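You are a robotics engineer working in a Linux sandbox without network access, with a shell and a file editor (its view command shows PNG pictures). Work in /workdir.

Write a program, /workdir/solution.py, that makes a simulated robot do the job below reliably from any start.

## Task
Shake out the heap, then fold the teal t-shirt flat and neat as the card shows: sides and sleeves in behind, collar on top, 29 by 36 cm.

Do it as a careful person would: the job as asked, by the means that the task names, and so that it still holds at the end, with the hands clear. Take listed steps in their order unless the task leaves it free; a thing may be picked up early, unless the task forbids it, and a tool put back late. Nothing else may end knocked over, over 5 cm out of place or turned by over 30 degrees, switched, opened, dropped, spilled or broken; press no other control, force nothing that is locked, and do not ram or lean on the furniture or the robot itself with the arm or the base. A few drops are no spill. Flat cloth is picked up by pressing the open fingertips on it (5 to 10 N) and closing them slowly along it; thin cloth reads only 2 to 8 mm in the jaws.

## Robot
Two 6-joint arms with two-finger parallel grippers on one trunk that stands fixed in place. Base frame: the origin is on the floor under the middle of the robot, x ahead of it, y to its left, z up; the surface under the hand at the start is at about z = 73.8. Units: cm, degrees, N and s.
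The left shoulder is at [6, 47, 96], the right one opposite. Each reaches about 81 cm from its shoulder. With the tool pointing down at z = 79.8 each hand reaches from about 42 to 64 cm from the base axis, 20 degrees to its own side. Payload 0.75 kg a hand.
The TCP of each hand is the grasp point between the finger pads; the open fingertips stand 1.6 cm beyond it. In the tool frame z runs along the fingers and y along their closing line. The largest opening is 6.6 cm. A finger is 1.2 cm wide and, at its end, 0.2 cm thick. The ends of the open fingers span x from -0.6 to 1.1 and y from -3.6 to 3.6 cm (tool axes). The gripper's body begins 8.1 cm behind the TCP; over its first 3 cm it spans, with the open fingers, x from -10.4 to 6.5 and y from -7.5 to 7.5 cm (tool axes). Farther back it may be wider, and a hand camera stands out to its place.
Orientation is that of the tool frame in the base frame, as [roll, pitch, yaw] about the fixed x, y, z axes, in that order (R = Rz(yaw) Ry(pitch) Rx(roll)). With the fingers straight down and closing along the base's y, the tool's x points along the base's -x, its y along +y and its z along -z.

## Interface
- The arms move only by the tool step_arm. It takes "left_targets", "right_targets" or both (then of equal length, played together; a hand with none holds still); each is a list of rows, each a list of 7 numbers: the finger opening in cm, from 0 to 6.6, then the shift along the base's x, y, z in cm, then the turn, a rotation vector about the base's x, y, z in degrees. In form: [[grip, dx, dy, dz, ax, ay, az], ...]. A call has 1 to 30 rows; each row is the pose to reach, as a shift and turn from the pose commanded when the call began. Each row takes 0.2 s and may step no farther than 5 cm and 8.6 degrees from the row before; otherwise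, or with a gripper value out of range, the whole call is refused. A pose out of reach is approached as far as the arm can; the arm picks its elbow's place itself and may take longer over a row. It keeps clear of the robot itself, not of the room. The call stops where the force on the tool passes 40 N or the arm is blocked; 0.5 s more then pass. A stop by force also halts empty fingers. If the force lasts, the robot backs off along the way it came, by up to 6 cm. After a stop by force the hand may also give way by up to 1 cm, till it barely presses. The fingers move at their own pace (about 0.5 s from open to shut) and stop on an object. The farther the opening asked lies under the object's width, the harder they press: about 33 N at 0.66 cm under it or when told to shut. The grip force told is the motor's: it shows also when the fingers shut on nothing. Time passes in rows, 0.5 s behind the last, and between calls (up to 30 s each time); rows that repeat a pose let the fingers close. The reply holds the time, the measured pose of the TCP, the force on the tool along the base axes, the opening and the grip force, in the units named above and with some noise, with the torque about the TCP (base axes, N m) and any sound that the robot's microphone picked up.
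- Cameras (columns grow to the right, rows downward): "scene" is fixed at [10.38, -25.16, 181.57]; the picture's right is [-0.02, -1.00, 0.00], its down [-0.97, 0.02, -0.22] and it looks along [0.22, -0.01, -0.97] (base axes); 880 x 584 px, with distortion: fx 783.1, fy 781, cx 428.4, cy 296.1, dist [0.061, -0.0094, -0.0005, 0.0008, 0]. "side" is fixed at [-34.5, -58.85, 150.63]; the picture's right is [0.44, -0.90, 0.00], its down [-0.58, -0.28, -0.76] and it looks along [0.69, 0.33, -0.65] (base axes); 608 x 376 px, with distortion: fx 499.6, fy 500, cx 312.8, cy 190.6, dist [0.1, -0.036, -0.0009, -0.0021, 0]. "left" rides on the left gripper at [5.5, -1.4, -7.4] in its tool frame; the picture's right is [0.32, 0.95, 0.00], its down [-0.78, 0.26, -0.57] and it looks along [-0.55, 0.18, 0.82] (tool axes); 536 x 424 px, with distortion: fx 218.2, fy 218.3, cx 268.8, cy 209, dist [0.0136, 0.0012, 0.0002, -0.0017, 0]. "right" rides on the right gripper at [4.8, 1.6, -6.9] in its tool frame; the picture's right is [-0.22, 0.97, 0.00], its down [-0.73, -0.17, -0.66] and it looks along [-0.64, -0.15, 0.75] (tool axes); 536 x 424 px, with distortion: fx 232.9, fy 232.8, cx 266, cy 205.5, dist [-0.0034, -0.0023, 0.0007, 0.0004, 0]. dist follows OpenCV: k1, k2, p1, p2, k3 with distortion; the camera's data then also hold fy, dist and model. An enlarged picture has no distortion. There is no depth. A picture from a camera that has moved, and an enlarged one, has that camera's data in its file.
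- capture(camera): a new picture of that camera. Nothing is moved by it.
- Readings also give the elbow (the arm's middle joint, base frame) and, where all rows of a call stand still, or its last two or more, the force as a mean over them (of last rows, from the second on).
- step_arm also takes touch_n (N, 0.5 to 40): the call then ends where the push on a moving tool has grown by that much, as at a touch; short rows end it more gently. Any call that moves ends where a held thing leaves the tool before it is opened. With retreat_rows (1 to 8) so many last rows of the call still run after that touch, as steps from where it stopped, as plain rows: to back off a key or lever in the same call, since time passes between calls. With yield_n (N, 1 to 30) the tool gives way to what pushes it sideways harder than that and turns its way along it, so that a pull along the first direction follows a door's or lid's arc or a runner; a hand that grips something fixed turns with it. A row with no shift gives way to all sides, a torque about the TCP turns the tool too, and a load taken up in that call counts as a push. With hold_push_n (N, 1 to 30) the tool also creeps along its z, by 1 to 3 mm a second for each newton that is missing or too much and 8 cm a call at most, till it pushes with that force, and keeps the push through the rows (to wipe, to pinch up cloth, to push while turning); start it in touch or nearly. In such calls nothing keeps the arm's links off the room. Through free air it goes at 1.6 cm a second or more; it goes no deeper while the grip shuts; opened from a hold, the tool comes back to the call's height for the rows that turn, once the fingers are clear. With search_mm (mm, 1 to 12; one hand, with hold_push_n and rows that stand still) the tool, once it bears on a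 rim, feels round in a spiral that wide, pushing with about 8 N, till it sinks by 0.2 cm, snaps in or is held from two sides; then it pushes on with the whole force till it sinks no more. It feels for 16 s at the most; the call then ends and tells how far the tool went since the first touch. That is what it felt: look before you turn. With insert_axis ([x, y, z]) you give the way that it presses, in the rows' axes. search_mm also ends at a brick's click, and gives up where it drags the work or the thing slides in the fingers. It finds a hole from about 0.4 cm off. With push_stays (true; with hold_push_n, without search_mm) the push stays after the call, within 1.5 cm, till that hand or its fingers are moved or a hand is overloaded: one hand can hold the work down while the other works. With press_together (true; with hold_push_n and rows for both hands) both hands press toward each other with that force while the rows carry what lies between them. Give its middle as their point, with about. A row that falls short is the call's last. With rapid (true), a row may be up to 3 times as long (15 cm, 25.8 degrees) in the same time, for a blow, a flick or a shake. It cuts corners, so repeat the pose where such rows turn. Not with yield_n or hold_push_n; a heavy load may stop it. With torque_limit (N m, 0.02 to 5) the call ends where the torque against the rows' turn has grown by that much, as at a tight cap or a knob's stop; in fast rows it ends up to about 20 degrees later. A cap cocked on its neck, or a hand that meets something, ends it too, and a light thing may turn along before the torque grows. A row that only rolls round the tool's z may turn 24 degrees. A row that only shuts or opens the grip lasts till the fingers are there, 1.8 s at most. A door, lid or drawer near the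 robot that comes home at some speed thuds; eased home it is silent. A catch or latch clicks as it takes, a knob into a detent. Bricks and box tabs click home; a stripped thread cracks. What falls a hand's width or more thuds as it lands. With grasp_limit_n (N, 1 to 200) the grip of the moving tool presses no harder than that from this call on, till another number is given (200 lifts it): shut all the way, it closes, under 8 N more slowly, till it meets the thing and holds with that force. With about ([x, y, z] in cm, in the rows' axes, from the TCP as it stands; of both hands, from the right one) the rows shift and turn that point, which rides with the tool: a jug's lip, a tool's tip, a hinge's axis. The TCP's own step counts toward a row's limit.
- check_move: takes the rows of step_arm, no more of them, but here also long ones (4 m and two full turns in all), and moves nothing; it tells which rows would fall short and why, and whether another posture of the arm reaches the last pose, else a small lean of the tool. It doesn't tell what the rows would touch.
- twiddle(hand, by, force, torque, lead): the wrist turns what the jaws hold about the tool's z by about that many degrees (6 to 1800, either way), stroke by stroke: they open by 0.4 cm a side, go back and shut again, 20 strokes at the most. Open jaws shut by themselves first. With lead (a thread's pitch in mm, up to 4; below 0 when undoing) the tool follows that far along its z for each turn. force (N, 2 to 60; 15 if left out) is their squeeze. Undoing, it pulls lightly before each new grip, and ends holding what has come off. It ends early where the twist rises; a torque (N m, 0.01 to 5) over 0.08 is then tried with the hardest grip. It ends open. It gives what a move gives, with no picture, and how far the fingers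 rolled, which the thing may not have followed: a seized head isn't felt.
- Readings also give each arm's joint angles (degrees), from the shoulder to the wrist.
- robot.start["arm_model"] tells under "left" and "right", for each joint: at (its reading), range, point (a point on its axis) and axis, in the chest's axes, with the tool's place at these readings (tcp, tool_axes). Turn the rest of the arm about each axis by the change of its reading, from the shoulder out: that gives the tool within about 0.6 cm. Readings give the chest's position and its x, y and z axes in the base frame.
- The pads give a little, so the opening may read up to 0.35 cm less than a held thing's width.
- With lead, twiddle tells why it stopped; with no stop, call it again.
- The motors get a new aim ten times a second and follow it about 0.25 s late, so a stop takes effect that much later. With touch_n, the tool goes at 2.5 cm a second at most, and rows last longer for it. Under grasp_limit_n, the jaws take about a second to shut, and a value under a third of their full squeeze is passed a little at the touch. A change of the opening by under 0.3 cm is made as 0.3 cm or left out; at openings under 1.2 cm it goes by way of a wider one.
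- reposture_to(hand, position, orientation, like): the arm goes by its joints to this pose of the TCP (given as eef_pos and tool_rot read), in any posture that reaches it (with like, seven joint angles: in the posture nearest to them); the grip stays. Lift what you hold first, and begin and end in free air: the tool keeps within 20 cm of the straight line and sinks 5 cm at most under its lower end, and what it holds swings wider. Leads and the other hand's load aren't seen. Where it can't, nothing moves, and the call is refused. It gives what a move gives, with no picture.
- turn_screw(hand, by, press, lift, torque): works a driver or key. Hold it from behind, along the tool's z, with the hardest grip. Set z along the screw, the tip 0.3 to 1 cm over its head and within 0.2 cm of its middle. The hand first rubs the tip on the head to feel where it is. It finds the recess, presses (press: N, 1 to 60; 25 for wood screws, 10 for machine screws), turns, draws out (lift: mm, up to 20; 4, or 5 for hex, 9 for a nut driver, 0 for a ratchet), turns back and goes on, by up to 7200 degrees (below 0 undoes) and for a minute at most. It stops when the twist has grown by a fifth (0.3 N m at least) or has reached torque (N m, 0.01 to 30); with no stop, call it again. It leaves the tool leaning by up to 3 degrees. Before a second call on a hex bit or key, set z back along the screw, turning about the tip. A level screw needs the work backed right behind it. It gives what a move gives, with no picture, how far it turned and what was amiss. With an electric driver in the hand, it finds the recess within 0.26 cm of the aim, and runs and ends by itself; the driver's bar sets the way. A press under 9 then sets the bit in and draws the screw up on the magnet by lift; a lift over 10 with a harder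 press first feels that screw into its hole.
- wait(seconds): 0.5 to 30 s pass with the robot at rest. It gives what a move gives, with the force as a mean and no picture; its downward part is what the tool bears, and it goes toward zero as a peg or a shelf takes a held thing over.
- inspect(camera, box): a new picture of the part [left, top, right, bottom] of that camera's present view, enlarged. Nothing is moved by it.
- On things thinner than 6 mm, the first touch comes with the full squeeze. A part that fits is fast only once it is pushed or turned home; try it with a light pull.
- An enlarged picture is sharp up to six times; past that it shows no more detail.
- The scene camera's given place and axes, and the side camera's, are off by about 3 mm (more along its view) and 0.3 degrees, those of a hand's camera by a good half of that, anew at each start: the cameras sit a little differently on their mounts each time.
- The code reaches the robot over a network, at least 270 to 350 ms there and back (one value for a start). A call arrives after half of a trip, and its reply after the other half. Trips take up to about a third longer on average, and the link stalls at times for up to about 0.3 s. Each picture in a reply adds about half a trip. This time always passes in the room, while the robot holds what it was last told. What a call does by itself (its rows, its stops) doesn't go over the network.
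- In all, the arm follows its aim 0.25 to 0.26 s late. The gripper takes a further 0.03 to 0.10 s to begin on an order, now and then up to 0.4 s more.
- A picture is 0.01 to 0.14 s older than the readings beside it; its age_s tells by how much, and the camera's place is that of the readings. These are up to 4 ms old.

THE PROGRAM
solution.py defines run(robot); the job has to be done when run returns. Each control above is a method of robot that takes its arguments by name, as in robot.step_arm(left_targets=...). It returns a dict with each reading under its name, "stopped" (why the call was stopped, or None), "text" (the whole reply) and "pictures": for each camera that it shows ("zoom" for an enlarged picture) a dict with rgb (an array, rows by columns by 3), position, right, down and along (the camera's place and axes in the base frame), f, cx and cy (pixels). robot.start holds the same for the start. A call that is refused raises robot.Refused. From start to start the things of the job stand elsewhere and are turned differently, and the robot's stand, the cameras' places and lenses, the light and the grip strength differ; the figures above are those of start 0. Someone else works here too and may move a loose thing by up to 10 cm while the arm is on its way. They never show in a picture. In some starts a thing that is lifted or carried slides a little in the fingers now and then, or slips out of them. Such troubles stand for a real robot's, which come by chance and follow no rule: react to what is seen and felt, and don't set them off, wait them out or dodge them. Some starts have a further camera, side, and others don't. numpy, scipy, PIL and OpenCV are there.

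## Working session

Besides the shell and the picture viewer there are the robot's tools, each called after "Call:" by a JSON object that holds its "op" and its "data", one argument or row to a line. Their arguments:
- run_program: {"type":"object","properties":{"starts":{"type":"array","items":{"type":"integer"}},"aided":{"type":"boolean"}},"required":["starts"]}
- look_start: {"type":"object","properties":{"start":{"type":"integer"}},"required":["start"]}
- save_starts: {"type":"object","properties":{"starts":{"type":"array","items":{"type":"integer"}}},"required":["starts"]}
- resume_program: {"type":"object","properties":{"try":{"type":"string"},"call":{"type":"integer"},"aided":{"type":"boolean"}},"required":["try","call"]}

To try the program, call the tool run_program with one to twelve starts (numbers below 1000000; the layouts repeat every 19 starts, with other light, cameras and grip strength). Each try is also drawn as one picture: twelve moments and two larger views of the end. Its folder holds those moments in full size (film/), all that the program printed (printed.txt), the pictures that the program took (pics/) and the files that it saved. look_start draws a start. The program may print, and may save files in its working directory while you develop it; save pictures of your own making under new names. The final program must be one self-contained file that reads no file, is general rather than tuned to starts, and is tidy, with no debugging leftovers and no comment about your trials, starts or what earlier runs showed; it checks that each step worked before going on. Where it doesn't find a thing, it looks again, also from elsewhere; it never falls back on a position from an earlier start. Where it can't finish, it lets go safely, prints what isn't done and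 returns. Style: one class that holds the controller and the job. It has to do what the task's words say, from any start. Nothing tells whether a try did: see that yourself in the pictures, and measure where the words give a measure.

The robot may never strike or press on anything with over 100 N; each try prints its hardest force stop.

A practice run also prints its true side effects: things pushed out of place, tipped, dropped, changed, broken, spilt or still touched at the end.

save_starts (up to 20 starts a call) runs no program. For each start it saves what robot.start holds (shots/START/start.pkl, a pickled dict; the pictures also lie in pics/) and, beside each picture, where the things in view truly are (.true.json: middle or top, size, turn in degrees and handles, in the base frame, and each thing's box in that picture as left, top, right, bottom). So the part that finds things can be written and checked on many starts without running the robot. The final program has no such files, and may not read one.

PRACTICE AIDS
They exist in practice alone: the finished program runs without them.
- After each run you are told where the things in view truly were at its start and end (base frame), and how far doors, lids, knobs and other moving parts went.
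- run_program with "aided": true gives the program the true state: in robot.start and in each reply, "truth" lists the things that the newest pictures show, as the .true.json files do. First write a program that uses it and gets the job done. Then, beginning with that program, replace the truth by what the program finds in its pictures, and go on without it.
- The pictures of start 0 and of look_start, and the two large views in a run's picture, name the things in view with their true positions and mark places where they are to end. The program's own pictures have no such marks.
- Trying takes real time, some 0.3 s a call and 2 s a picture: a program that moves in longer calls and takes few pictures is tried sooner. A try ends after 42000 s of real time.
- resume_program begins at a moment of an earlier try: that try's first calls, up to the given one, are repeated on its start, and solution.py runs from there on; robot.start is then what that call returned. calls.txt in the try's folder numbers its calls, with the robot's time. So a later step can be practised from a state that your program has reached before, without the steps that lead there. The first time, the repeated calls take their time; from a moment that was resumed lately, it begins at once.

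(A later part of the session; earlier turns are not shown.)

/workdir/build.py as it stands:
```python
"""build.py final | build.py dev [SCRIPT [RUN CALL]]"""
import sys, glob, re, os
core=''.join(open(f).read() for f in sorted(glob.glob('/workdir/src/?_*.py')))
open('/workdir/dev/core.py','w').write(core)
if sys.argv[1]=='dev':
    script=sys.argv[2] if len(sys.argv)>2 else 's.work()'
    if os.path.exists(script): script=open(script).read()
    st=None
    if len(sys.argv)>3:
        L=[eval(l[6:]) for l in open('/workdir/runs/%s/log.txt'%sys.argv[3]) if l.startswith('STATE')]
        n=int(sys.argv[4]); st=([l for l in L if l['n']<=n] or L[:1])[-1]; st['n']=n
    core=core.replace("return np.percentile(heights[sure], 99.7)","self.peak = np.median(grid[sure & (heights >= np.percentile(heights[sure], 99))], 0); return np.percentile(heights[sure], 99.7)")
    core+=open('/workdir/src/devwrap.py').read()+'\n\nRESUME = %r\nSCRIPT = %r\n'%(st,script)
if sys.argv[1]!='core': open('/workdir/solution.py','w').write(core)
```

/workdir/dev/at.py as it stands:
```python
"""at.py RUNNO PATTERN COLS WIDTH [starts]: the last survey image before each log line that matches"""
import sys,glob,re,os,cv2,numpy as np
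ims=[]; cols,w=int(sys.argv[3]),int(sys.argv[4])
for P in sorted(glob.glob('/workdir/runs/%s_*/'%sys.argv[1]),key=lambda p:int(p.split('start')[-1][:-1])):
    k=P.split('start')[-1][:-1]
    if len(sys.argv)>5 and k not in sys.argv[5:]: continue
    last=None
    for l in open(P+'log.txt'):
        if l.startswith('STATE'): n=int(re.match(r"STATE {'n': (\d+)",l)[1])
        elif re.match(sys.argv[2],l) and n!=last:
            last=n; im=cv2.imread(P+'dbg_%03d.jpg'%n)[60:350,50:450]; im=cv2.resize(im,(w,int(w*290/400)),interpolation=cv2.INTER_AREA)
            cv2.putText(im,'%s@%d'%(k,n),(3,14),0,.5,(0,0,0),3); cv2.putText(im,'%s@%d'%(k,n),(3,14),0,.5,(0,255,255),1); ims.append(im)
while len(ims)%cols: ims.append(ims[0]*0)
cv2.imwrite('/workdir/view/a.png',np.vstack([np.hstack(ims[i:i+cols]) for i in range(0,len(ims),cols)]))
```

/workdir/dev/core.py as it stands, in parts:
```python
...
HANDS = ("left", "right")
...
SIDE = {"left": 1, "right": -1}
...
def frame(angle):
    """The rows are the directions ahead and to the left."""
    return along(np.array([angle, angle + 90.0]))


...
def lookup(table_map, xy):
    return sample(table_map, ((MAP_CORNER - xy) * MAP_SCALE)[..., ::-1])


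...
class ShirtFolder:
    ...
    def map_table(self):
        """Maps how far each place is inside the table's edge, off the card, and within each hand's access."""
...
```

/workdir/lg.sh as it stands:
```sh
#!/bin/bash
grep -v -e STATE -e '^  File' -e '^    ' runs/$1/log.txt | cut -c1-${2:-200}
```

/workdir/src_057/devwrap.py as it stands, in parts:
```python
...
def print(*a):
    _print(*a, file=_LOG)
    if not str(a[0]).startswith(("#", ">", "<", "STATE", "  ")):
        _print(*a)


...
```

```bash
cd /workdir; python3 dev/parcel.py 057; for d in runs/057_*; do echo $d; grep -E "^(> lay_sides|< excess|END|SET|PAT|TOP|  GRIP|< measure)" $d/log.txt | cut -c1-150; done
```

```text
runs/057_start52
  GRIP 1.2 [[-0.4, -0.3, -0.4], [4.8, 1.6, -0.7]] [0.37, 0.44]
> lay_sides [26.2 23.9  4.5]
< excess_at_sides [-2.9, -0.9, 1.1]
> lay_sides [28.7 24.7  3.6]
< excess_at_sides [0.1, 0.9, 0.2]
< measure [29.47, 37.26, -0.47, 0.73]
END [] 4.0 296
runs/057_start53
  GRIP 1.2 [[-0.5, -0.7, -0.4], [3.9, 1.5, -0.7]] [0.23, 0.47]
> lay_sides [26.2 23.9  4.5]
< excess_at_sides [-1.4, 1.1, -1.4]
> lay_sides [27.4 23.   5.7]
< excess_at_sides [0.4, 1.3, -1.9]
> lay_sides [27.1 21.9  7.3]
< excess_at_sides [0.3, 0.5, -1.9]
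> lay_sides [26.8 21.4  8. ]
< excess_at_sides [0.4, 0.5, -2.0]
< measure [28.03, 35.94, -2.9, 0.63]
END ['its collar is 2.9 cm off the middle', 'a part stands up'] 4.5 363
PAT 1.4999999999999996
TOP 4.1
runs/057_start54
SET 478 the shirt's corners lie out of reach ['lay_open', 'hold_hem', 'take']
runs/057_start55
  GRIP 1.2 [[-0.6, -0.3, -0.4], [4.4, 1.5, -0.7]] [0.35, 0.39]
> lay_sides [26.2 23.9  4.5]
< excess_at_sides [0.0, 0.0, 0.0]
< measure [28.96, 34.05, -0.34, 0.29]
END [] 3.5 239
  GRIP 1.2 [[-1.1, -0.5, -0.4], [2.9, 1.0, -0.7]] [0.37, 0.39]
> lay_sides [26.2 23.9  4.5]
runs/057_start56
  GRIP 1.2 [[-0.7, -0.9, -0.4], [3.1, 1.3, -0.7]] [0.42, 0.49]
> lay_sides [26.2 23.9  4.5]
< excess_at_sides [-0.4, 1.0, -0.7]
> lay_sides [26.5 23.1  5.1]
< excess_at_sides [0.8, 1.2, -1.4]
> lay_sides [25.9 22.   6.3]
< excess_at_sides [0.7, 0.9, -2.0]
> lay_sides [25.3 21.3  8. ]
< excess_at_sides [2.4, 0.3, -1.9]
< measure [28.17, 34.89, -0.99, 0.34]
END [] 5.1 351
SET 449 the shirt's corners lie out of reach ['hold_hem', 'take']
runs/057_start57
  GRIP 1.2 [[-0.4, -0.5, -0.4], [4.4, 1.5, -0.7]] [0.2, 0.51]
> lay_sides [26.2 23.9  4.5]
< excess_at_sides [0.1, 1.5, -2.8]
> lay_sides [26.1 22.6  6.9]
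< excess_at_sides [0.7, 0.7, -3.2]
> lay_sides [25.5 22.   8. ]
< excess_at_sides [0.4, 0.7, -2.7]
> lay_sides [25.2 21.4  8. ]
< excess_at_sides [0.2, -0.1, -2.8]
< measure [27.12, 36.75, -2.21, 0.82]
END ['its collar is 2.2 cm off the middle'] 3.6 380
runs/057_start58
  GRIP 1.2 [[-0.8, -0.4, -0.4], [3.7, 1.8, -0.7]] [0.35, 0.35]
> lay_sides [26.2 23.9  4.5]
< excess_at_sides [-2.2, -0.9, 1.5]
> lay_sides [28.1 24.7  3.2]
< excess_at_sides [-1.7, -0.4, 1.4]
> lay_sides [29.5 25.   2. ]
< excess_at_sides [-0.4, -0.3, 0.8]
< measure [30.22, 37.11, 0.75, 0.73]
END [] 3.8 308
runs/057_start59
SET 146 the shirt's corners lie out of reach ['hold_hem', 'take']
runs/057_start60
  GRIP 1.2 [[-0.7, -0.9, -0.4], [3.1, 1.1, -0.7]] [0.35, 0.38]
> lay_sides [26.2 23.9  4.5]
< excess_at_sides [-0.6, 0.7, -0.3]
< measure [28.22, 34.74, -0.53, 0.4]
END [] 3.6 326
runs/057_start61
  GRIP 1.2 [[-0.5, -0.4, -0.4], [4.4, 1.5, -0.7]] [0.41, 0.39]
> lay_sides [26.2 23.9  4.5]
< excess_at_sides [0.8, 1.4, -0.9]
> lay_sides [25.5 22.7  5.3]
< excess_at_sides [1.0, 1.3, -1.0]
> lay_sides [24.7 21.6  6.1]
< excess_at_sides [-0.7, -0.0, -0.9]
< measure [27.57, 36.82, -2.35, 0.54]
END ['its collar is 2.3 cm off the middle', 'a part stands up'] 5.2 345
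PAT 1.4999999999999996
TOP 4.0
runs/057_start62
  GRIP 1.2 [[-0.4, -0.3, -0.4], [4.9, 1.6, -0.7]] [0.24, 0.43]
> lay_sides [26.2 23.9  4.5]
< excess_at_sides [2.5, 2.7, -3.7]
> lay_sides [24.1 21.6  7.6]
< excess_at_sides [1.5, -0.0, -2.2]
> lay_sides [22.8 21.6  8. ]
< excess_at_sides [1.2, -0.0, -3.3]
> lay_sides [22.2 21.6  8. ]
< excess_at_sides [-1.8, -0.0, -2.7]
< measure [27.97, 37.18, -2.06, 1.26]
END ['its collar is 2.1 cm off the middle'] 5.9 299
runs/057_start63
  GRIP 1.2 [[-0.9, -0.8, -0.4], [2.6, 1.7, -0.7]] [0.29, 0.59]
> lay_sides [26.2 23.9  4.5]
< excess_at_sides [-2.8, 0.8, -2.7]
> lay_sides [28.6 23.2  6.8]
< excess_at_sides [0.4, 2.6, -4.0]
> lay_sides [28.2 21.   8. ]
< excess_at_sides [-1.2, 2.2, -4.8]
> lay_sides [29.3 19.9  8. ]
< excess_at_sides [-2.8, 1.6, -5.0]
< measure [29.1, 35.4, -5.59, 1.11]
END ['its collar is 5.6 cm off the middle', 'a part stands up'] 5.9 380
PAT 1.2999999999999998
TOP 4.9
```

View /workdir/view/a.png

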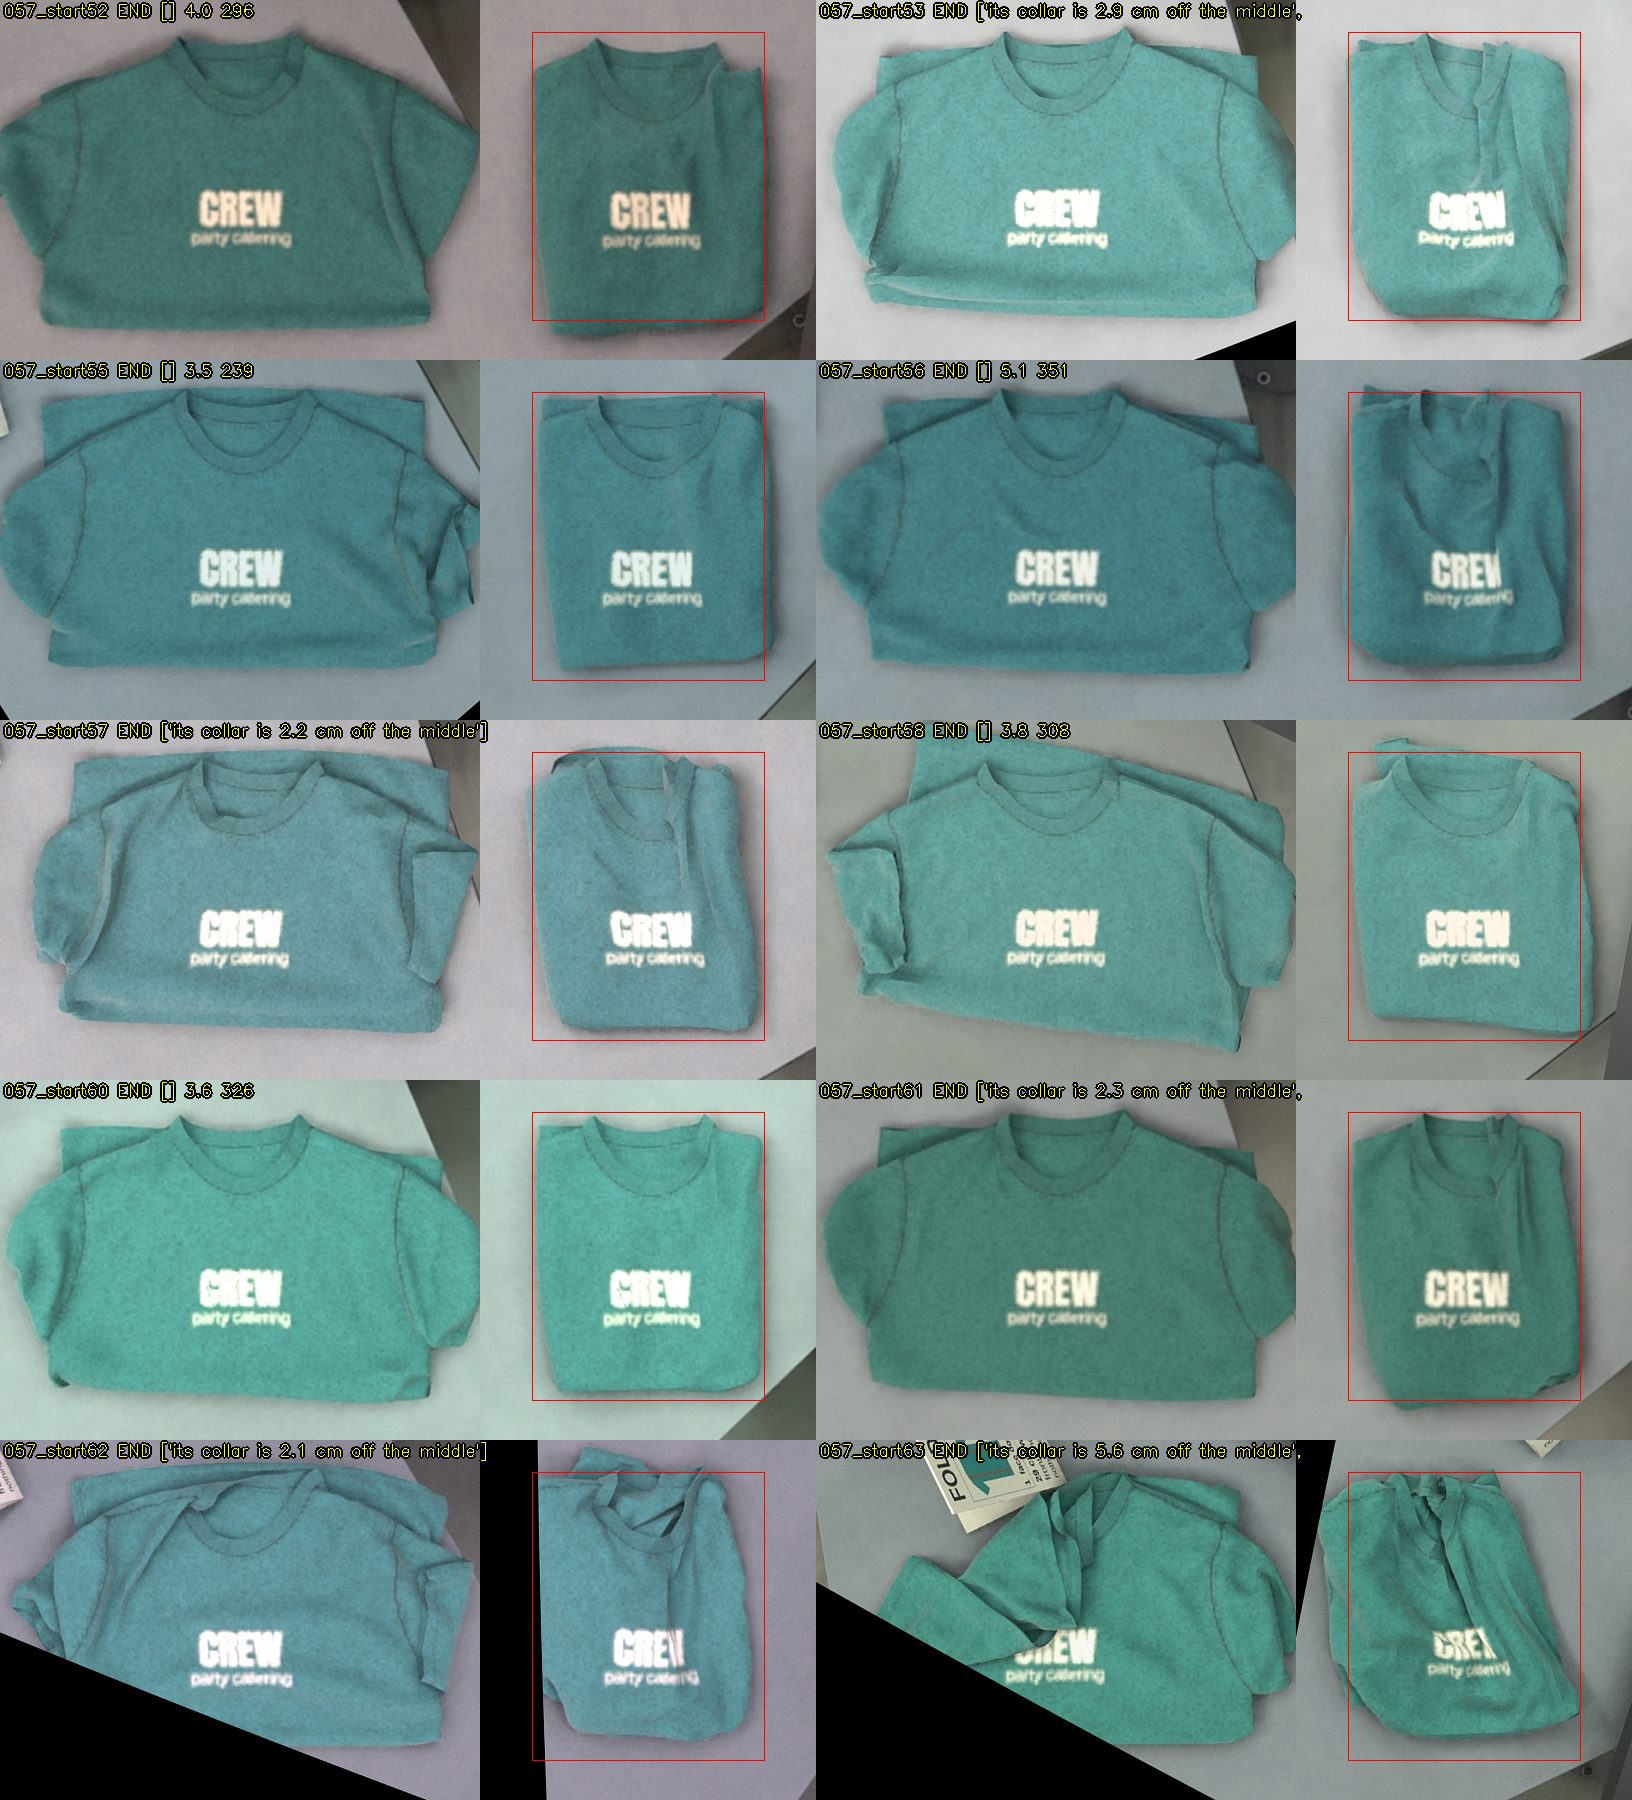

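```bash
cd /workdir; cat > dev/t_card.py <<'E'
import sys,glob,re; sys.path.insert(0,'/workdir/dev')
from core import *
for P in sorted(glob.glob('/workdir/runs/05[67]_*/'))+sorted(glob.glob('/workdir/runs/04[4-9]_*/')):
    L=open(P+'log.txt').read().split('\n'); st=None; stage=None
    for l in L:
        if l.startswith('STATE'): st=eval(l[6:])
        if l.startswith('> '): stage=l.split()[1] if l.split()[1] in('fold_across','lay_open','fold_sides','spread') else stage
        if l.startswith('< best_place') and stage=='fold_across':
            s=ShirtFolder.__new__(ShirtFolder); s.shoulder={h:np.array([6.0,47.0*SIDE[h],96.0]) for h in HANDS}
            s.card=np.array(st['card']); s.edges=np.array(st['edges']); s.map_table()
            c,w=eval(l[13:]); pl=lambda a,b:np.array(c)+np.array([a,b])@frame(w)
            print(P.split('/')[-2],'card',s.card.round(0),'edge',s.edges[0].round(0),'crease',c,w,'offcard',[round(float(lookup(s.off_card,pl(*p))),1) for p in((-45,-24),(-45,-30),(-41,-24),(-33,-26),(-24,-30),(-16,-30))],
              'acc',[round(float(lookup(s.access[h],pl(0,SIDE[h]*22))),1) for h in HANDS],'sh',round(float(lookup(s.on_table,pl(-32.5,14.5))),1),pl(-32.5,14.5).round(0))
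E
python3 build.py core; python3 dev/t_card.py; grep -h -i -A3 "side effect" runs/057_start6[23]/*.txt | head; ls runs/057_start63 | grep -v -e cap_ -e dbg_
```

```text
056_start41 card [ 47. -46.  31.] edge [17.  1. 44.] crease [65.0, -2.0] 18.0 offcard [15.1, 9.2, 14.1, 10.3, 8.7, 15.5] acc [11.7, 0.9] sh 7.8 [30.  2.]
056_start42 card [ 47. -47.  37.] edge [18.  0. 38.] crease [65.0, -2.0] 18.0 offcard [16.9, 11.3, 15.6, 11.2, 10.1, 16.8] acc [8.3, 0.9] sh 6.3 [30.  2.]
056_start43 card [ 43. -38.  46.] edge [18. -0. 49.] crease [64.0, -1.0] 18.0 offcard [10.7, 5.4, 8.8, 3.3, 5.9, 13.0] acc [13.1, 1.5] sh 5.7 [29.  3.]
056_start45 card [ 49. -38.  46.] edge [17.  1. 44.] crease [64.0, 0.0] 18.0 offcard [15.4, 10.1, 13.5, 7.9, 2.8, 9.9] acc [11.7, 1.2] sh 6.2 [29.  4.]
056_start46 card [ 34. -37.  63.] edge [18. -0. 41.] crease [66.0, -4.0] 12.0 offcard [6.4, 2.6, 3.4, 2.8, 5.4, 12.0] acc [8.2, 2.9] sh 5.6 [31.  3.]
056_start48 card [ 49. -46.  26.] edge [17.  1. 41.] crease [65.0, -2.0] 18.0 offcard [14.6, 8.6, 14.0, 10.9, 8.1, 14.5] acc [11.6, 0.9] sh 7.8 [30.  2.]
056_start49 card [ 40. -41.  44.] edge [18. -0. 42.] crease [65.0, -2.0] 18.0 offcard [8.8, 3.5, 7.1, 4.7, 10.6, 17.8] acc [10.3, 0.9] sh 6.0 [30.  2.]
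056_start50 card [ 54. -37.  36.] edge [16.  2. 50.] crease [64.0, 0.0] 18.0 offcard [15.3, 9.6, 14.1, 9.7, 3.0, 5.1] acc [13.5, 1.2] sh 8.2 [29.  4.]
056_start51 card [ 46. -44.  35.] edge [18.  0. 41.] crease [65.0, -2.0] 18.0 offcard [13.2, 7.5, 12.1, 7.8, 8.2, 15.7] acc [10.1, 0.9] sh 6.3 [30.  2.]
057_start52 card [ 49. -43.  51.] edge [17.  1. 49.] crease [65.0, -2.0] 18.0 offcard [17.6, 12.6, 15.4, 9.3, 5.9, 12.5] acc [11.7, 0.9] sh 8.6 [30.  2.]
057_start53 card [ 34. -43.  51.] edge [18. -0. 38.] crease [65.0, -3.0] 18.0 offcard [5.3, 0.3, 4.7, 9.2, 14.5, 21.3] acc [8.1, 1.3] sh 6.1 [30.  1.]
057_start55 card [ 47. -36.  38.] edge [16.  2. 50.] crease [64.0, 0.0] 18.0 offcard [10.1, 4.5, 8.8, 4.2, 2.8, 10.3] acc [13.5, 1.2] sh 8.2 [29.  4.]
057_start55 card [ 47. -36.  38.] edge [16.  2. 50.] crease [64.0, 0.0] 18.0 offcard [10.1, 4.5, 8.8, 4.2, 2.8, 10.3] acc [13.5, 1.2] sh 8.2 [29.  4.]
057_start56 card [ 52. -44.  35.] edge [19. -1. 40.] crease [65.0, -4.0] 20.0 offcard [13.9, 8.1, 12.9, 8.9, 4.1, 10.9] acc [9.1, 0.8] sh 7.0 [30. -1.]
057_start57 card [ 47. -46.  40.] edge [20. -2. 40.] crease [65.0, -5.0] 20.0 offcard [12.3, 6.6, 10.9, 6.3, 7.3, 14.8] acc [8.4, 1.1] sh 6.3 [30. -2.]
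057_start58 card [ 52. -35.  35.] edge [16.  2. 47.] crease [64.0, 2.0] 16.0 offcard [15.6, 9.9, 14.3, 9.8, 3.1, 5.9] acc [13.8, 1.1] sh 5.6 [29.  7.]
057_start59 card [ 49. -38.  34.] edge [19. -1. 44.] crease [65.0, -2.0] 18.0 offcard [10.1, 4.3, 9.0, 4.9, 2.4, 10.1] acc [11.3, 0.9] sh 5.8 [30.  2.]
057_start60 card [ 48. -46.  30.] edge [18.  0. 44.] crease [65.0, -2.0] 18.0 offcard [15.7, 9.8, 14.9, 11.3, 8.9, 15.3] acc [11.7, 0.9] sh 6.8 [30.  2.]
057_start61 card [ 47. -46.  37.] edge [17.  1. 38.] crease [65.0, -2.0] 18.0 offcard [16.3, 10.7, 15.0, 10.5, 8.7, 15.5] acc [8.8, 0.9] sh 6.8 [30.  2.]
057_start62 card [ 44. -37.  45.] edge [18. -0. 49.] crease [65.0, -1.0] 16.0 offcard [11.1, 5.8, 9.1, 3.5, 5.0, 12.0] acc [11.6, 1.4] sh 5.8 [30.  4.]
057_start63 card [ 36. -30.  63.] edge [16.  2. 44.] crease [64.0, -14.0] 32.0 offcard [1.2, 6.3, 3.2, 9.0, 17.0, 21.1] acc [8.2, -0.1] sh 23.6 [ 29. -19.]
044_start14 card [ 49. -42.  51.] edge [17.  1. 47.] crease [65.0, -2.0] 18.0 offcard [17.7, 12.6, 15.5, 9.4, 5.1, 11.6] acc [11.7, 0.9] sh 9.3 [30.  2.]
044_start16 card [ 56. -41.  24.] edge [19. -1. 44.] crease [65.0, -3.0] 18.0 offcard [11.8, 5.8, 11.4, 8.6, 3.7, 5.9] acc [11.2, 1.3] sh 6.0 [30.  1.]
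044_start17 card [ 47. -37.  37.] edge [16.  1. 49.] crease [64.0, 0.0] 18.0 offcard [11.5, 5.9, 10.2, 5.7, 3.0, 10.5] acc [13.5, 1.2] sh 7.5 [29.  4.]
044_start22 card [ 48. -46.  32.] edge [18.  0. 44.] crease [65.0, -2.0] 18.0 offcard [15.7, 9.9, 14.7, 10.8, 8.4, 14.9] acc [11.7, 0.9] sh 7.3 [30.  2.]
044_start34 card [ 33. -45.  46.] edge [19. -1. 38.] crease [65.0, -4.0] 20.0 offcard [3.7, -1.8, 4.7, 10.7, 17.0, 24.1] acc [8.2, 0.8] sh 7.3 [30. -1.]
044_start9 card [ 32. -37.  69.] edge [17.  1. 46.] crease [65.0, 0.0] 16.0 offcard [3.7, 0.1, 2.6, 5.8, 8.5, 15.7] acc [12.1, 1.0] sh 6.0 [30.  5.]
log.txt
pics
printed.txt
solution.py
```

```bash
cd /workdir; python3 dev/at.py 057 '(< find_print)' 4 450 62 63; cp view/a.png view/b.png; python3 dev/at.py 056 '(< find_print)' 4 450 49; python3 -c "
import cv2,numpy as np
a=cv2.imread('/workdir/view/a.png'); b=cv2.imread('/workdir/view/b.png'); cv2.imwrite('/workdir/view/a.png',np.vstack([b,a]))"
```

```text
(no output)
```

View /workdir/view/a.png

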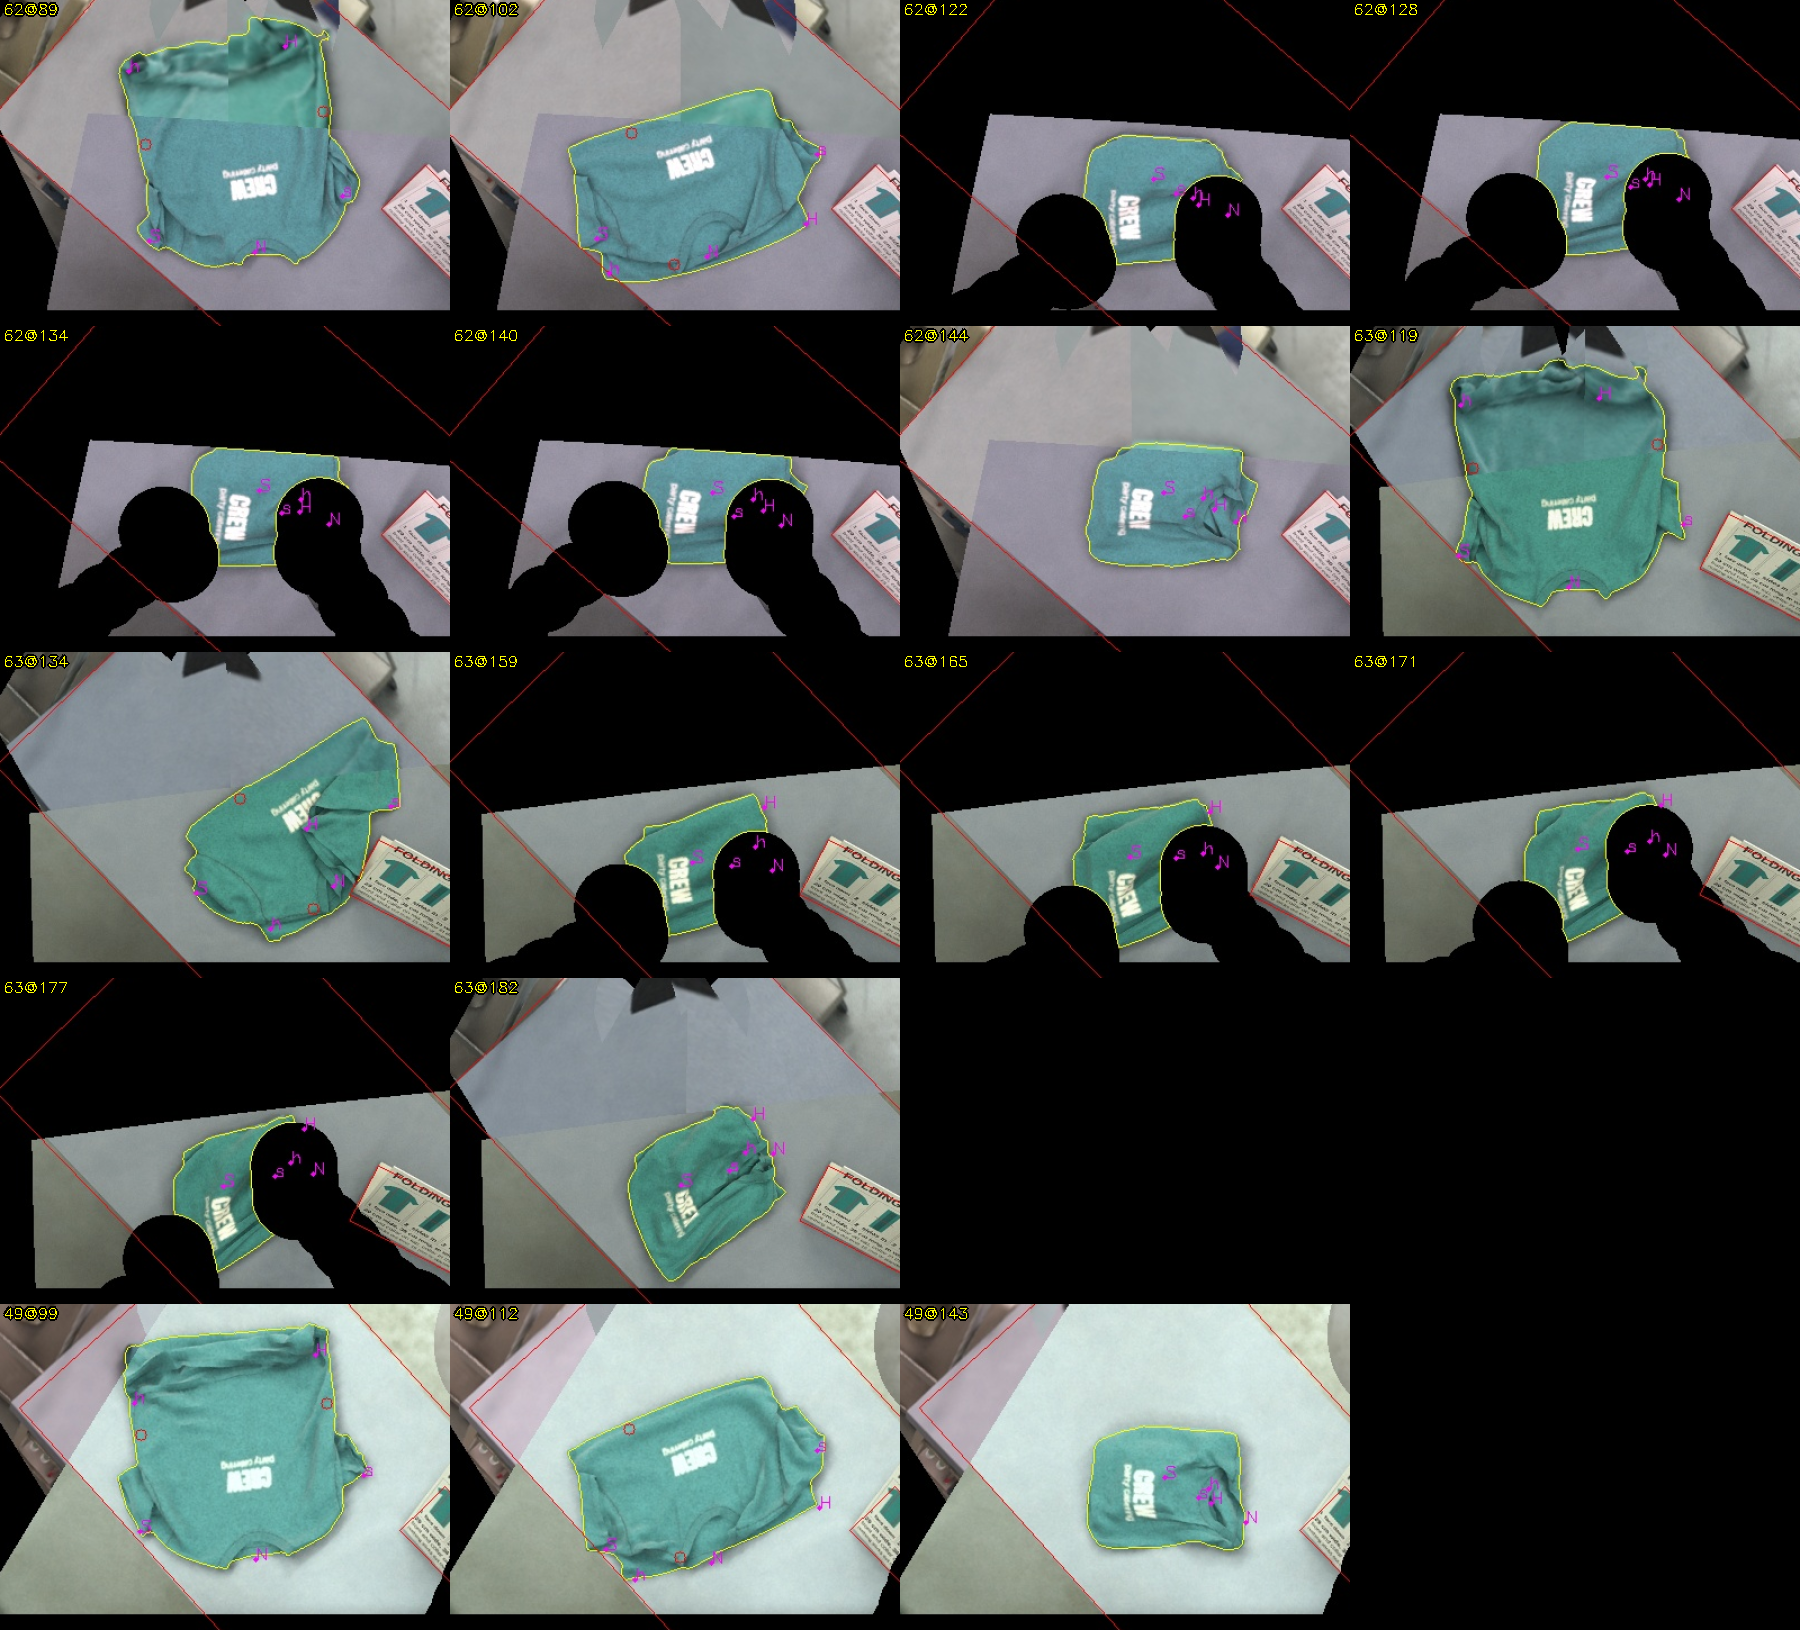

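```bash
cd /workdir; cat dev/sidep.py; python3 dev/sidep.py 056 057 044 2>&1 | cut -c1-220; ./lg.sh 057_start62 230 | awk '/^> fold_across/,/^> scoop/' | head -50
```

```text
import sys,glob,re; sys.path.insert(0,'/workdir/dev')
from core import *
for P in [p for r in sys.argv[1:] for p in sorted(glob.glob('/workdir/runs/%s_*/'%r))]:
    L=open(P+'log.txt').read().split('\n')
    for i in [i for i,l in enumerate(L) if l.startswith('> scoop')]:
        M=L[i:i+9]; F=[eval(l[13:]) for l in M if l.startswith('< find_print')]
        G=[eval(l[13:]) for l in L[:i] if l.startswith('< find_print')]
        if not F or not G: continue
        def loc(t,f):
            c=np.array(eval(re.search(r'TRUTH (.*) neck',t)[1])+[eval(re.search(r'neck (\[.*?\])',t)[1])])[:,:2]
            return (c-f[0])@frame(f[1]).T
        a=loc([l for l in L[:i] if 'TRUTH' in l][-1],G[-1]); b=loc([l for l in M if 'TRUTH' in l][0],F[0])
        j=max(k for k in range(i) if L[k].startswith('> pinch')); sh=[l for l in L[j:i] if len(re.findall(r'w0\.',l))==2]
        rest=[l for l in L[j:i] if 'note_hold' in l][0].split()[-1]; ho=[l for l in L[:j] if l.startswith('< hang_out')][-1:]
        caps=[re.match(r'#(\d+)',l)[1] for l in L[j:i] if re.match(r'#\d+ (left|right)',l)]
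        print('%-12s neck open %5.1f %4.1f folded %5.1f %4.1f | hems %5.1f %5.1f mid %4.1f'%(P.split('/')[-2],*a[4],*b[4],*b[np.argsort(b[:2,1]),0],b[:2,1].mean()),re.findall(r'w0\.\d+',sh[-1]),rest,ho and ho[0][10:],caps,[l for l in M if 'TRUTH' in l][0].split()[-1])
056_start41  neck open -15.2  0.1 folded -20.0  0.9 | hems -17.6 -18.2 mid -2.1 ['w0.18', 'w0.16'] 41.49]  51.09 ['325', '326'] 77.5
056_start42  neck open -17.8 -0.3 folded -19.0  1.6 | hems -15.9 -14.9 mid  1.4 ['w0.22', 'w0.19'] 41.68]  51.09 ['99', '100'] 77.4
056_start43  neck open -13.0  1.1 folded -18.9  2.2 | hems -18.4 -16.0 mid  1.1 ['w0.25', 'w0.19'] 43.71]  51.09 ['108', '109'] 79.3
056_start45  neck open -11.5 -0.2 folded -18.4 -1.6 | hems -17.6 -17.0 mid -1.5 ['w0.22', 'w0.22'] 41.86]  51.09 ['166', '167'] 77.9
056_start46  neck open -16.3  1.6 folded -18.5  2.1 | hems -20.2 -12.2 mid  4.3 ['w0.20', 'w0.23'] 41.22]  51.09 ['108', '109'] 77.0
056_start48  neck open  -9.9  1.8 folded -19.9  5.1 | hems -15.8  -7.5 mid  7.6 ['w0.36', 'w0.17'] 40.89]  55.43 ['234', '235'] 79.5
056_start49  neck open -15.9  1.1 folded -21.1  4.9 | hems -18.4 -18.2 mid  0.2 ['w0.18', 'w0.18'] 42.8]  47.09 ['101', '102'] 77.7
056_start50  neck open -19.4 -1.9 folded -19.6 -2.5 | hems  -8.3 -18.2 mid -5.3 ['w0.43', 'w0.29'] 40.8]  47.09 ['108', '109'] 78.5
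056_start51  neck open -15.5 -2.9 folded -17.4 -0.5 | hems -20.3 -16.7 mid  2.6 ['w0.28', 'w0.19'] 41.34]  47.09 ['95', '96'] 75.9
057_start52  neck open -16.3 -3.2 folded -18.3 -0.9 | hems -12.4 -12.2 mid -1.8 ['w0.18', 'w0.18'] 43.71]  51.09 ['94', '95'] 78.1
057_start53  neck open -18.3  1.4 folded -18.7  1.7 | hems -17.6 -16.3 mid  1.5 ['w0.23', 'w0.20'] 43.31]  47.09 ['115', '116'] 76.7
057_start55  neck open -14.0  0.7 folded -18.0  0.5 | hems -18.2 -18.8 mid -0.9 ['w0.23', 'w0.25'] 41.5]  51.09 ['76', '77'] 76.9
057_start55  neck open -13.7  1.1 folded -17.6  1.9 | hems -17.5 -16.8 mid -0.9 ['w0.23', 'w0.21'] 41.69]  51.09 ['214', '215', '221', '223'] 77.3
057_start56  neck open -17.2 -0.8 folded -18.9  1.3 | hems -17.8 -15.4 mid  2.2 ['w0.26', 'w0.22'] 43.56]  47.09 ['112', '113'] 77.0
057_start57  neck open -13.3  0.8 folded -16.8  3.2 | hems -18.2 -17.0 mid  2.3 ['w0.27', 'w0.20'] 39.48]  51.09 ['107', '108', '116', '118'] 78.3
057_start58  neck open -13.4 -1.6 folded -16.7 -1.3 | hems -22.9 -11.4 mid  5.8 ['w0.33', 'w0.25'] 39.47]  47.09 ['96', '97', '103', '105'] 77.0
057_start60  neck open -15.7 -3.5 folded -18.4  0.3 | hems -18.4 -14.9 mid  1.8 ['w0.26', 'w0.19'] 41.55]  55.43 ['111', '112'] 78.2
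057_start61  neck open -17.6 -1.4 folded -19.9  0.7 | hems -19.0 -15.7 mid  0.2 ['w0.22', 'w0.13'] 45.19]  47.09 ['111', '112'] 78.5
057_start62  neck open -12.3  2.1 folded -18.9  2.7 | hems -18.5 -15.9 mid  2.0 ['w0.19', 'w0.19'] 39.95]  51.09 ['91', '92'] 78.4
057_start63  neck open -13.2  1.8 folded -15.5  4.0 | hems  -1.6 -15.4 mid 11.3 ['w0.22', 'w0.15'] 40.97]  55.43 ['121', '122'] 78.1
044_start14  neck open -17.9 -2.3 folded -18.3 -0.0 | hems -12.1 -14.2 mid -2.2 ['w0.24', 'w0.22'] 41.69]  47.09 ['113', '114'] 78.0
044_start16  neck open -15.6  1.3 folded -18.2  0.9 | hems  -2.4 -16.4 mid -2.5 ['w0.32', 'w0.19'] 43.66]  51.09 ['105', '106'] 76.3
044_start17  neck open -14.8  0.8 folded -19.9  2.3 | hems -11.7 -10.8 mid  0.4 ['w0.20', 'w0.20'] 39.67]  47.09 ['98', '99', '105', '107'] 77.3
044_start22  neck open -16.1  0.0 folded -18.0 -0.4 | hems -16.6 -12.9 mid  3.7 ['w0.30', 'w0.20'] 43.43]  47.09 ['125', '126'] 79.2
044_start34  neck open -18.4  0.6 folded -18.3  0.7 | hems -15.2 -11.3 mid  1.0 ['w0.29', 'w0.32'] 42.42]  47.09 ['99', '100'] 78.6
044_start9   neck open -15.8 -2.0 folded -19.1  1.8 | hems -20.6 -16.1 mid  1.8 ['w0.20', 'w0.17'] 43.57]  51.09 ['128', '129', '135', '137'] 76.3
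> fold_across {'left': [[57.97, 15.32], -81.0], 'right': [[65.26, -24.32], 99.0]}
> pinch {'left': [[57.97, 15.32], -81.0], 'right': [[65.26, -24.32], 99.0]} 3.5
#90 step_arm 4/2721 t=188.6 | l [57.7 15.8 80.1] e[-0.2 -0.0 -0.2] F[0.9 0.1 0.2] w3.48 g0 | r [64.9 -25.1 80.1] e[-0.1 -0.1 -0.0] F[1.9 0.1 0.7] w3.50 g0
#91 left 1/2723
< offset_seen [-0.2, -0.8]
#92 right 1/2723
< offset_seen [0.8, 0.2]
#93 step_arm 12/2735 t=191.2 | l [57.3 15.2 76.6] e[-0.4 0.2 -0.6] F[-3.8 2.5 1.2] w3.48 g0 | r [65.4 -25.0 77.0] e[-0.3 -0.1 -0.1] F[-4.4 -1.4 4.8] w3.50 g0
#94 step_arm 36/2771 t=193.7 | l [58.1 14.7 76.2] e[0.4 -0.3 -0.4] F[-4.6 2.9 6.7] w3.48 g0 | r [66.0 -24.8 77.0] e[0.3 0.1 0.0] F[-5.2 -1.3 7.4] w3.50 g0
#95 step_arm 58/2829 t=197.2 | l [58.3 14.5 76.2] e[0.2 -0.2 -0.0] F[-2.0 1.6 7.0] w0.50 g3 | r [66.3 -24.7 77.0] e[0.2 0.1 -0.0] F[-3.7 -1.5 8.5] w0.19 g29
#96 step_arm 21/2851 t=198.6 | l [57.5 14.8 78.7] e[-0.8 0.3 -2.6] F[0.3 0.0 -1.9] w0.19 g29 | r [65.5 -24.9 79.6] e[-0.7 -0.3 -2.4] F[5.8 1.8 -1.2] w0.19 g29
< note_hold [[62.31, -5.09], 11.46, 39.95]
#97 step_arm 42/2892 t=201.8 | l [49.9 14.8 120.8] e[-0.1 -0.6 -0.8] F[-2.7 1.4 -3.4] w0.19 g29 | r [58.9 -28.4 120.8] e[-0.1 0.3 -0.8] F[-5.4 -0.7 -2.9] w0.19 g29
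< best_place [[65.0, -1.0], 16.0]
#98 step_arm 83/2976 t=208.3 | l [58.5 18.8 76.6] e[-0.8 -0.1 -0.6] F[-3.8 1.3 0.7] w0.19 g29 | r [70.4 -21.5 76.8] e[-0.3 -0.6 -0.3] F[-4.4 -2.0 4.4] w0.19 g29
#99 step_arm 46/3022 t=212.5 | l [48.4 44.0 117.1] e[0.4 -0.0 -1.4] F[1.1 0.2 -1.1] w6.60 g0 | r [48.2 -52.5 117.9] e[0.2 -0.5 -0.7] F[-2.9 1.9 -3.1] w6.58 g0
< fold_across 16.0
> scoop 16.0
```

```bash
cd /workdir; cat dev/lays.py; for d in runs/056_* runs/044_*; do echo $d $(grep -E "^(> lay_sides|< excess|END|  GRIP|< measure|< relief)" $d/log.txt | cut -c1-70); done; python3 dev/lays.py 057 6
```

```text
"""lays.py RUNNO [cols]: rectified pictures after each lay"""
import sys,pickle,glob,re; sys.path.insert(0,'/workdir/dev')
from core import *
def cap(f):
    rd,truth,st,cam=pickle.load(open(f,'rb')); cam['rgb']=cv2.imdecode(cam['rgb'],1)
    for k in ("position","right","down","along"): cam[k]=np.asarray(cam[k],float)
    return rd,st,cam
out=[]; C=int(sys.argv[2]) if len(sys.argv)>2 else 4
for P in sorted(glob.glob('/workdir/runs/%s*/'%sys.argv[1]),key=lambda p:int(p.split('start')[-1][:-1])):
    tag=None
    for l in open(P+'log.txt'):
        if l.startswith(('> lay ','> measure')): tag=l[2:22].strip()
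        if l.startswith('> lay_sides'): tag='lay'
        m=re.match(r'#(\d+) scene [^!]*$',l)
        if m and tag:
            rd,st,cam=cap(P+'cap_%03d_scene.pkl'%int(m[1]))
            if not tag.startswith('meas'): a,b=np.array(rd['left_eef_pos'][:2]),np.array(rd['right_eef_pos'][:2])
            g=(a+b)/2+np.moveaxis(np.mgrid[33:-10:-.125,22:-25:-.125],0,-1)@frame(heading(a-b)-90)
            v=cv2.remap(cam['rgb'],project(cam,at_height(g,st['table']+2))[0].astype(np.float32),None,cv2.INTER_CUBIC)
            for c,t in(((0,0,0),3),((0,255,255),1)): cv2.putText(v,'s'+P.split('start')[-1][:-1]+' #'+m[1]+' '+tag,(3,16),0,.55,c,t)
            out.append(v); tag=None
while len(out)%C: out.append(out[0]*0)
cv2.imwrite('/workdir/view/a.png',np.vstack([np.hstack(out[i:i+C]) for i in range(0,len(out),C)]))
runs/056_start40
runs/056_start41 > lay_sides {'left': 26.7, 'right': 24.6} < measure [29.18, 35.98, 0.83, 0.63] < relief 2.0 END ['a part stands up'] 4.8 792
runs/056_start42 > lay_sides {'left': 26.7, 'right': 24.6} < measure [29.93, 36.23, -0.68, 0.66] < relief 3.0 END ['a part stands up'] 5.7 316
runs/056_start43 > lay_sides {'left': 26.7, 'right': 24.6} < measure [32.5, 34.96, -1.38, 0.65] < relief 2.1 END ['it is 32.5 cm wide', 'a part stands up'] 4.7 305
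runs/056_start44
runs/056_start45 > lay_sides {'left': 26.7, 'right': 24.6} < measure [32.27, 34.41, 2.14, 0.26] < relief 3.2 END ['it is 32.3 cm wide', 'its collar is 2.1 cm off the middle', 'a p
runs/056_start46 > lay_sides {'left': 26.7, 'right': 24.6} < measure [29.5, 35.75, -2.79, 0.75] < relief 4.2 END ['its collar is 2.8 cm off the middle', 'a part stands up'] 4.8 28
runs/056_start47
runs/056_start48
runs/056_start49 > lay_sides {'left': 26.7, 'right': 24.6} > lay_sides {'left': np.float64(23.59999999999984), 'right': np.float6 < measure [27.35, 35.03, -1.15, 0.66] < relief 2.6 END ['a part stands up'] 6.4 309
runs/056_start50 > lay_sides {'left': 26.7, 'right': 24.6} < measure [31.61, 36.51, 1.84, 0.98] < relief 1.5 END ['it is 31.6 cm wide'] 3.8 318
runs/056_start51 > lay_sides {'left': 26.7, 'right': 24.6} < measure [32.12, 35.06, 2.68, 0.71] < relief 4.1 END ['it is 32.1 cm wide', 'its collar is 2.7 cm off the middle', 'a p
runs/044_start1
runs/044_start10
runs/044_start14 > lay_sides [35.0, -9.0] -4.0 28.54 {'left': 25.2, 'right': 23.9} > lay_sides [35.0, -9.0] -4.0 28.54 {'left': 28.2, 'right': 25.4} < measure [28.91, 37.7, 1.63, 1.51] < relief 1.7 END ['a part sticks out by 1.5 cm'] 4.0 358
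runs/044_start16 > lay_sides [35.0, -9.0] -4.0 29.45 {'left': 25.2, 'right': 23.9} < measure [28.74, 37.49, -1.69, 1.91] < relief 1.9 END ['a part sticks out by 1.9 cm'] 4.3 296
runs/044_start17 > lay_sides [35.0, -9.0] -4.0 31.14 {'left': 25.2, 'right': 23.9} > lay_sides [35.0, -9.0] -4.0 31.14 {'left': 28.1, 'right': 26.3} < measure [29.76, 44.74, -3.71, 2.56] < relief 3.1 END ['it is 44.7 cm long', 'its collar is 3.7 cm off the middle', 'a p
runs/044_start19
runs/044_start22 > lay_sides [35.0, -9.0] -4.0 29.02 {'left': 25.2, 'right': 23.9} < measure [29.43, 36.2, 2.13, 1.4] < relief 2.6 END ['its collar is 2.1 cm off the middle', 'a part stands up'] 4.3 36
runs/044_start24
runs/044_start26
runs/044_start31
runs/044_start34 > lay_sides [35.0, -10.0] -4.0 29.36 {'left': 25.2, 'right': 23.9} > lay_sides [35.0, -10.0] -4.0 29.36 {'left': 28.2, 'right': 24.6} < measure [28.62, 41.01, 0.91, 1.44] < relief 5.9 END ['it is 41.0 cm long', 'a part stands up'] 6.2 296
runs/044_start9 > lay_sides [35.0, -9.0] -4.0 29.1 {'left': 25.2, 'right': 23.9} < measure [27.77, 35.61, 0.98, 0.58] < relief 2.8 END ['a part stands up'] 5.0 381
```

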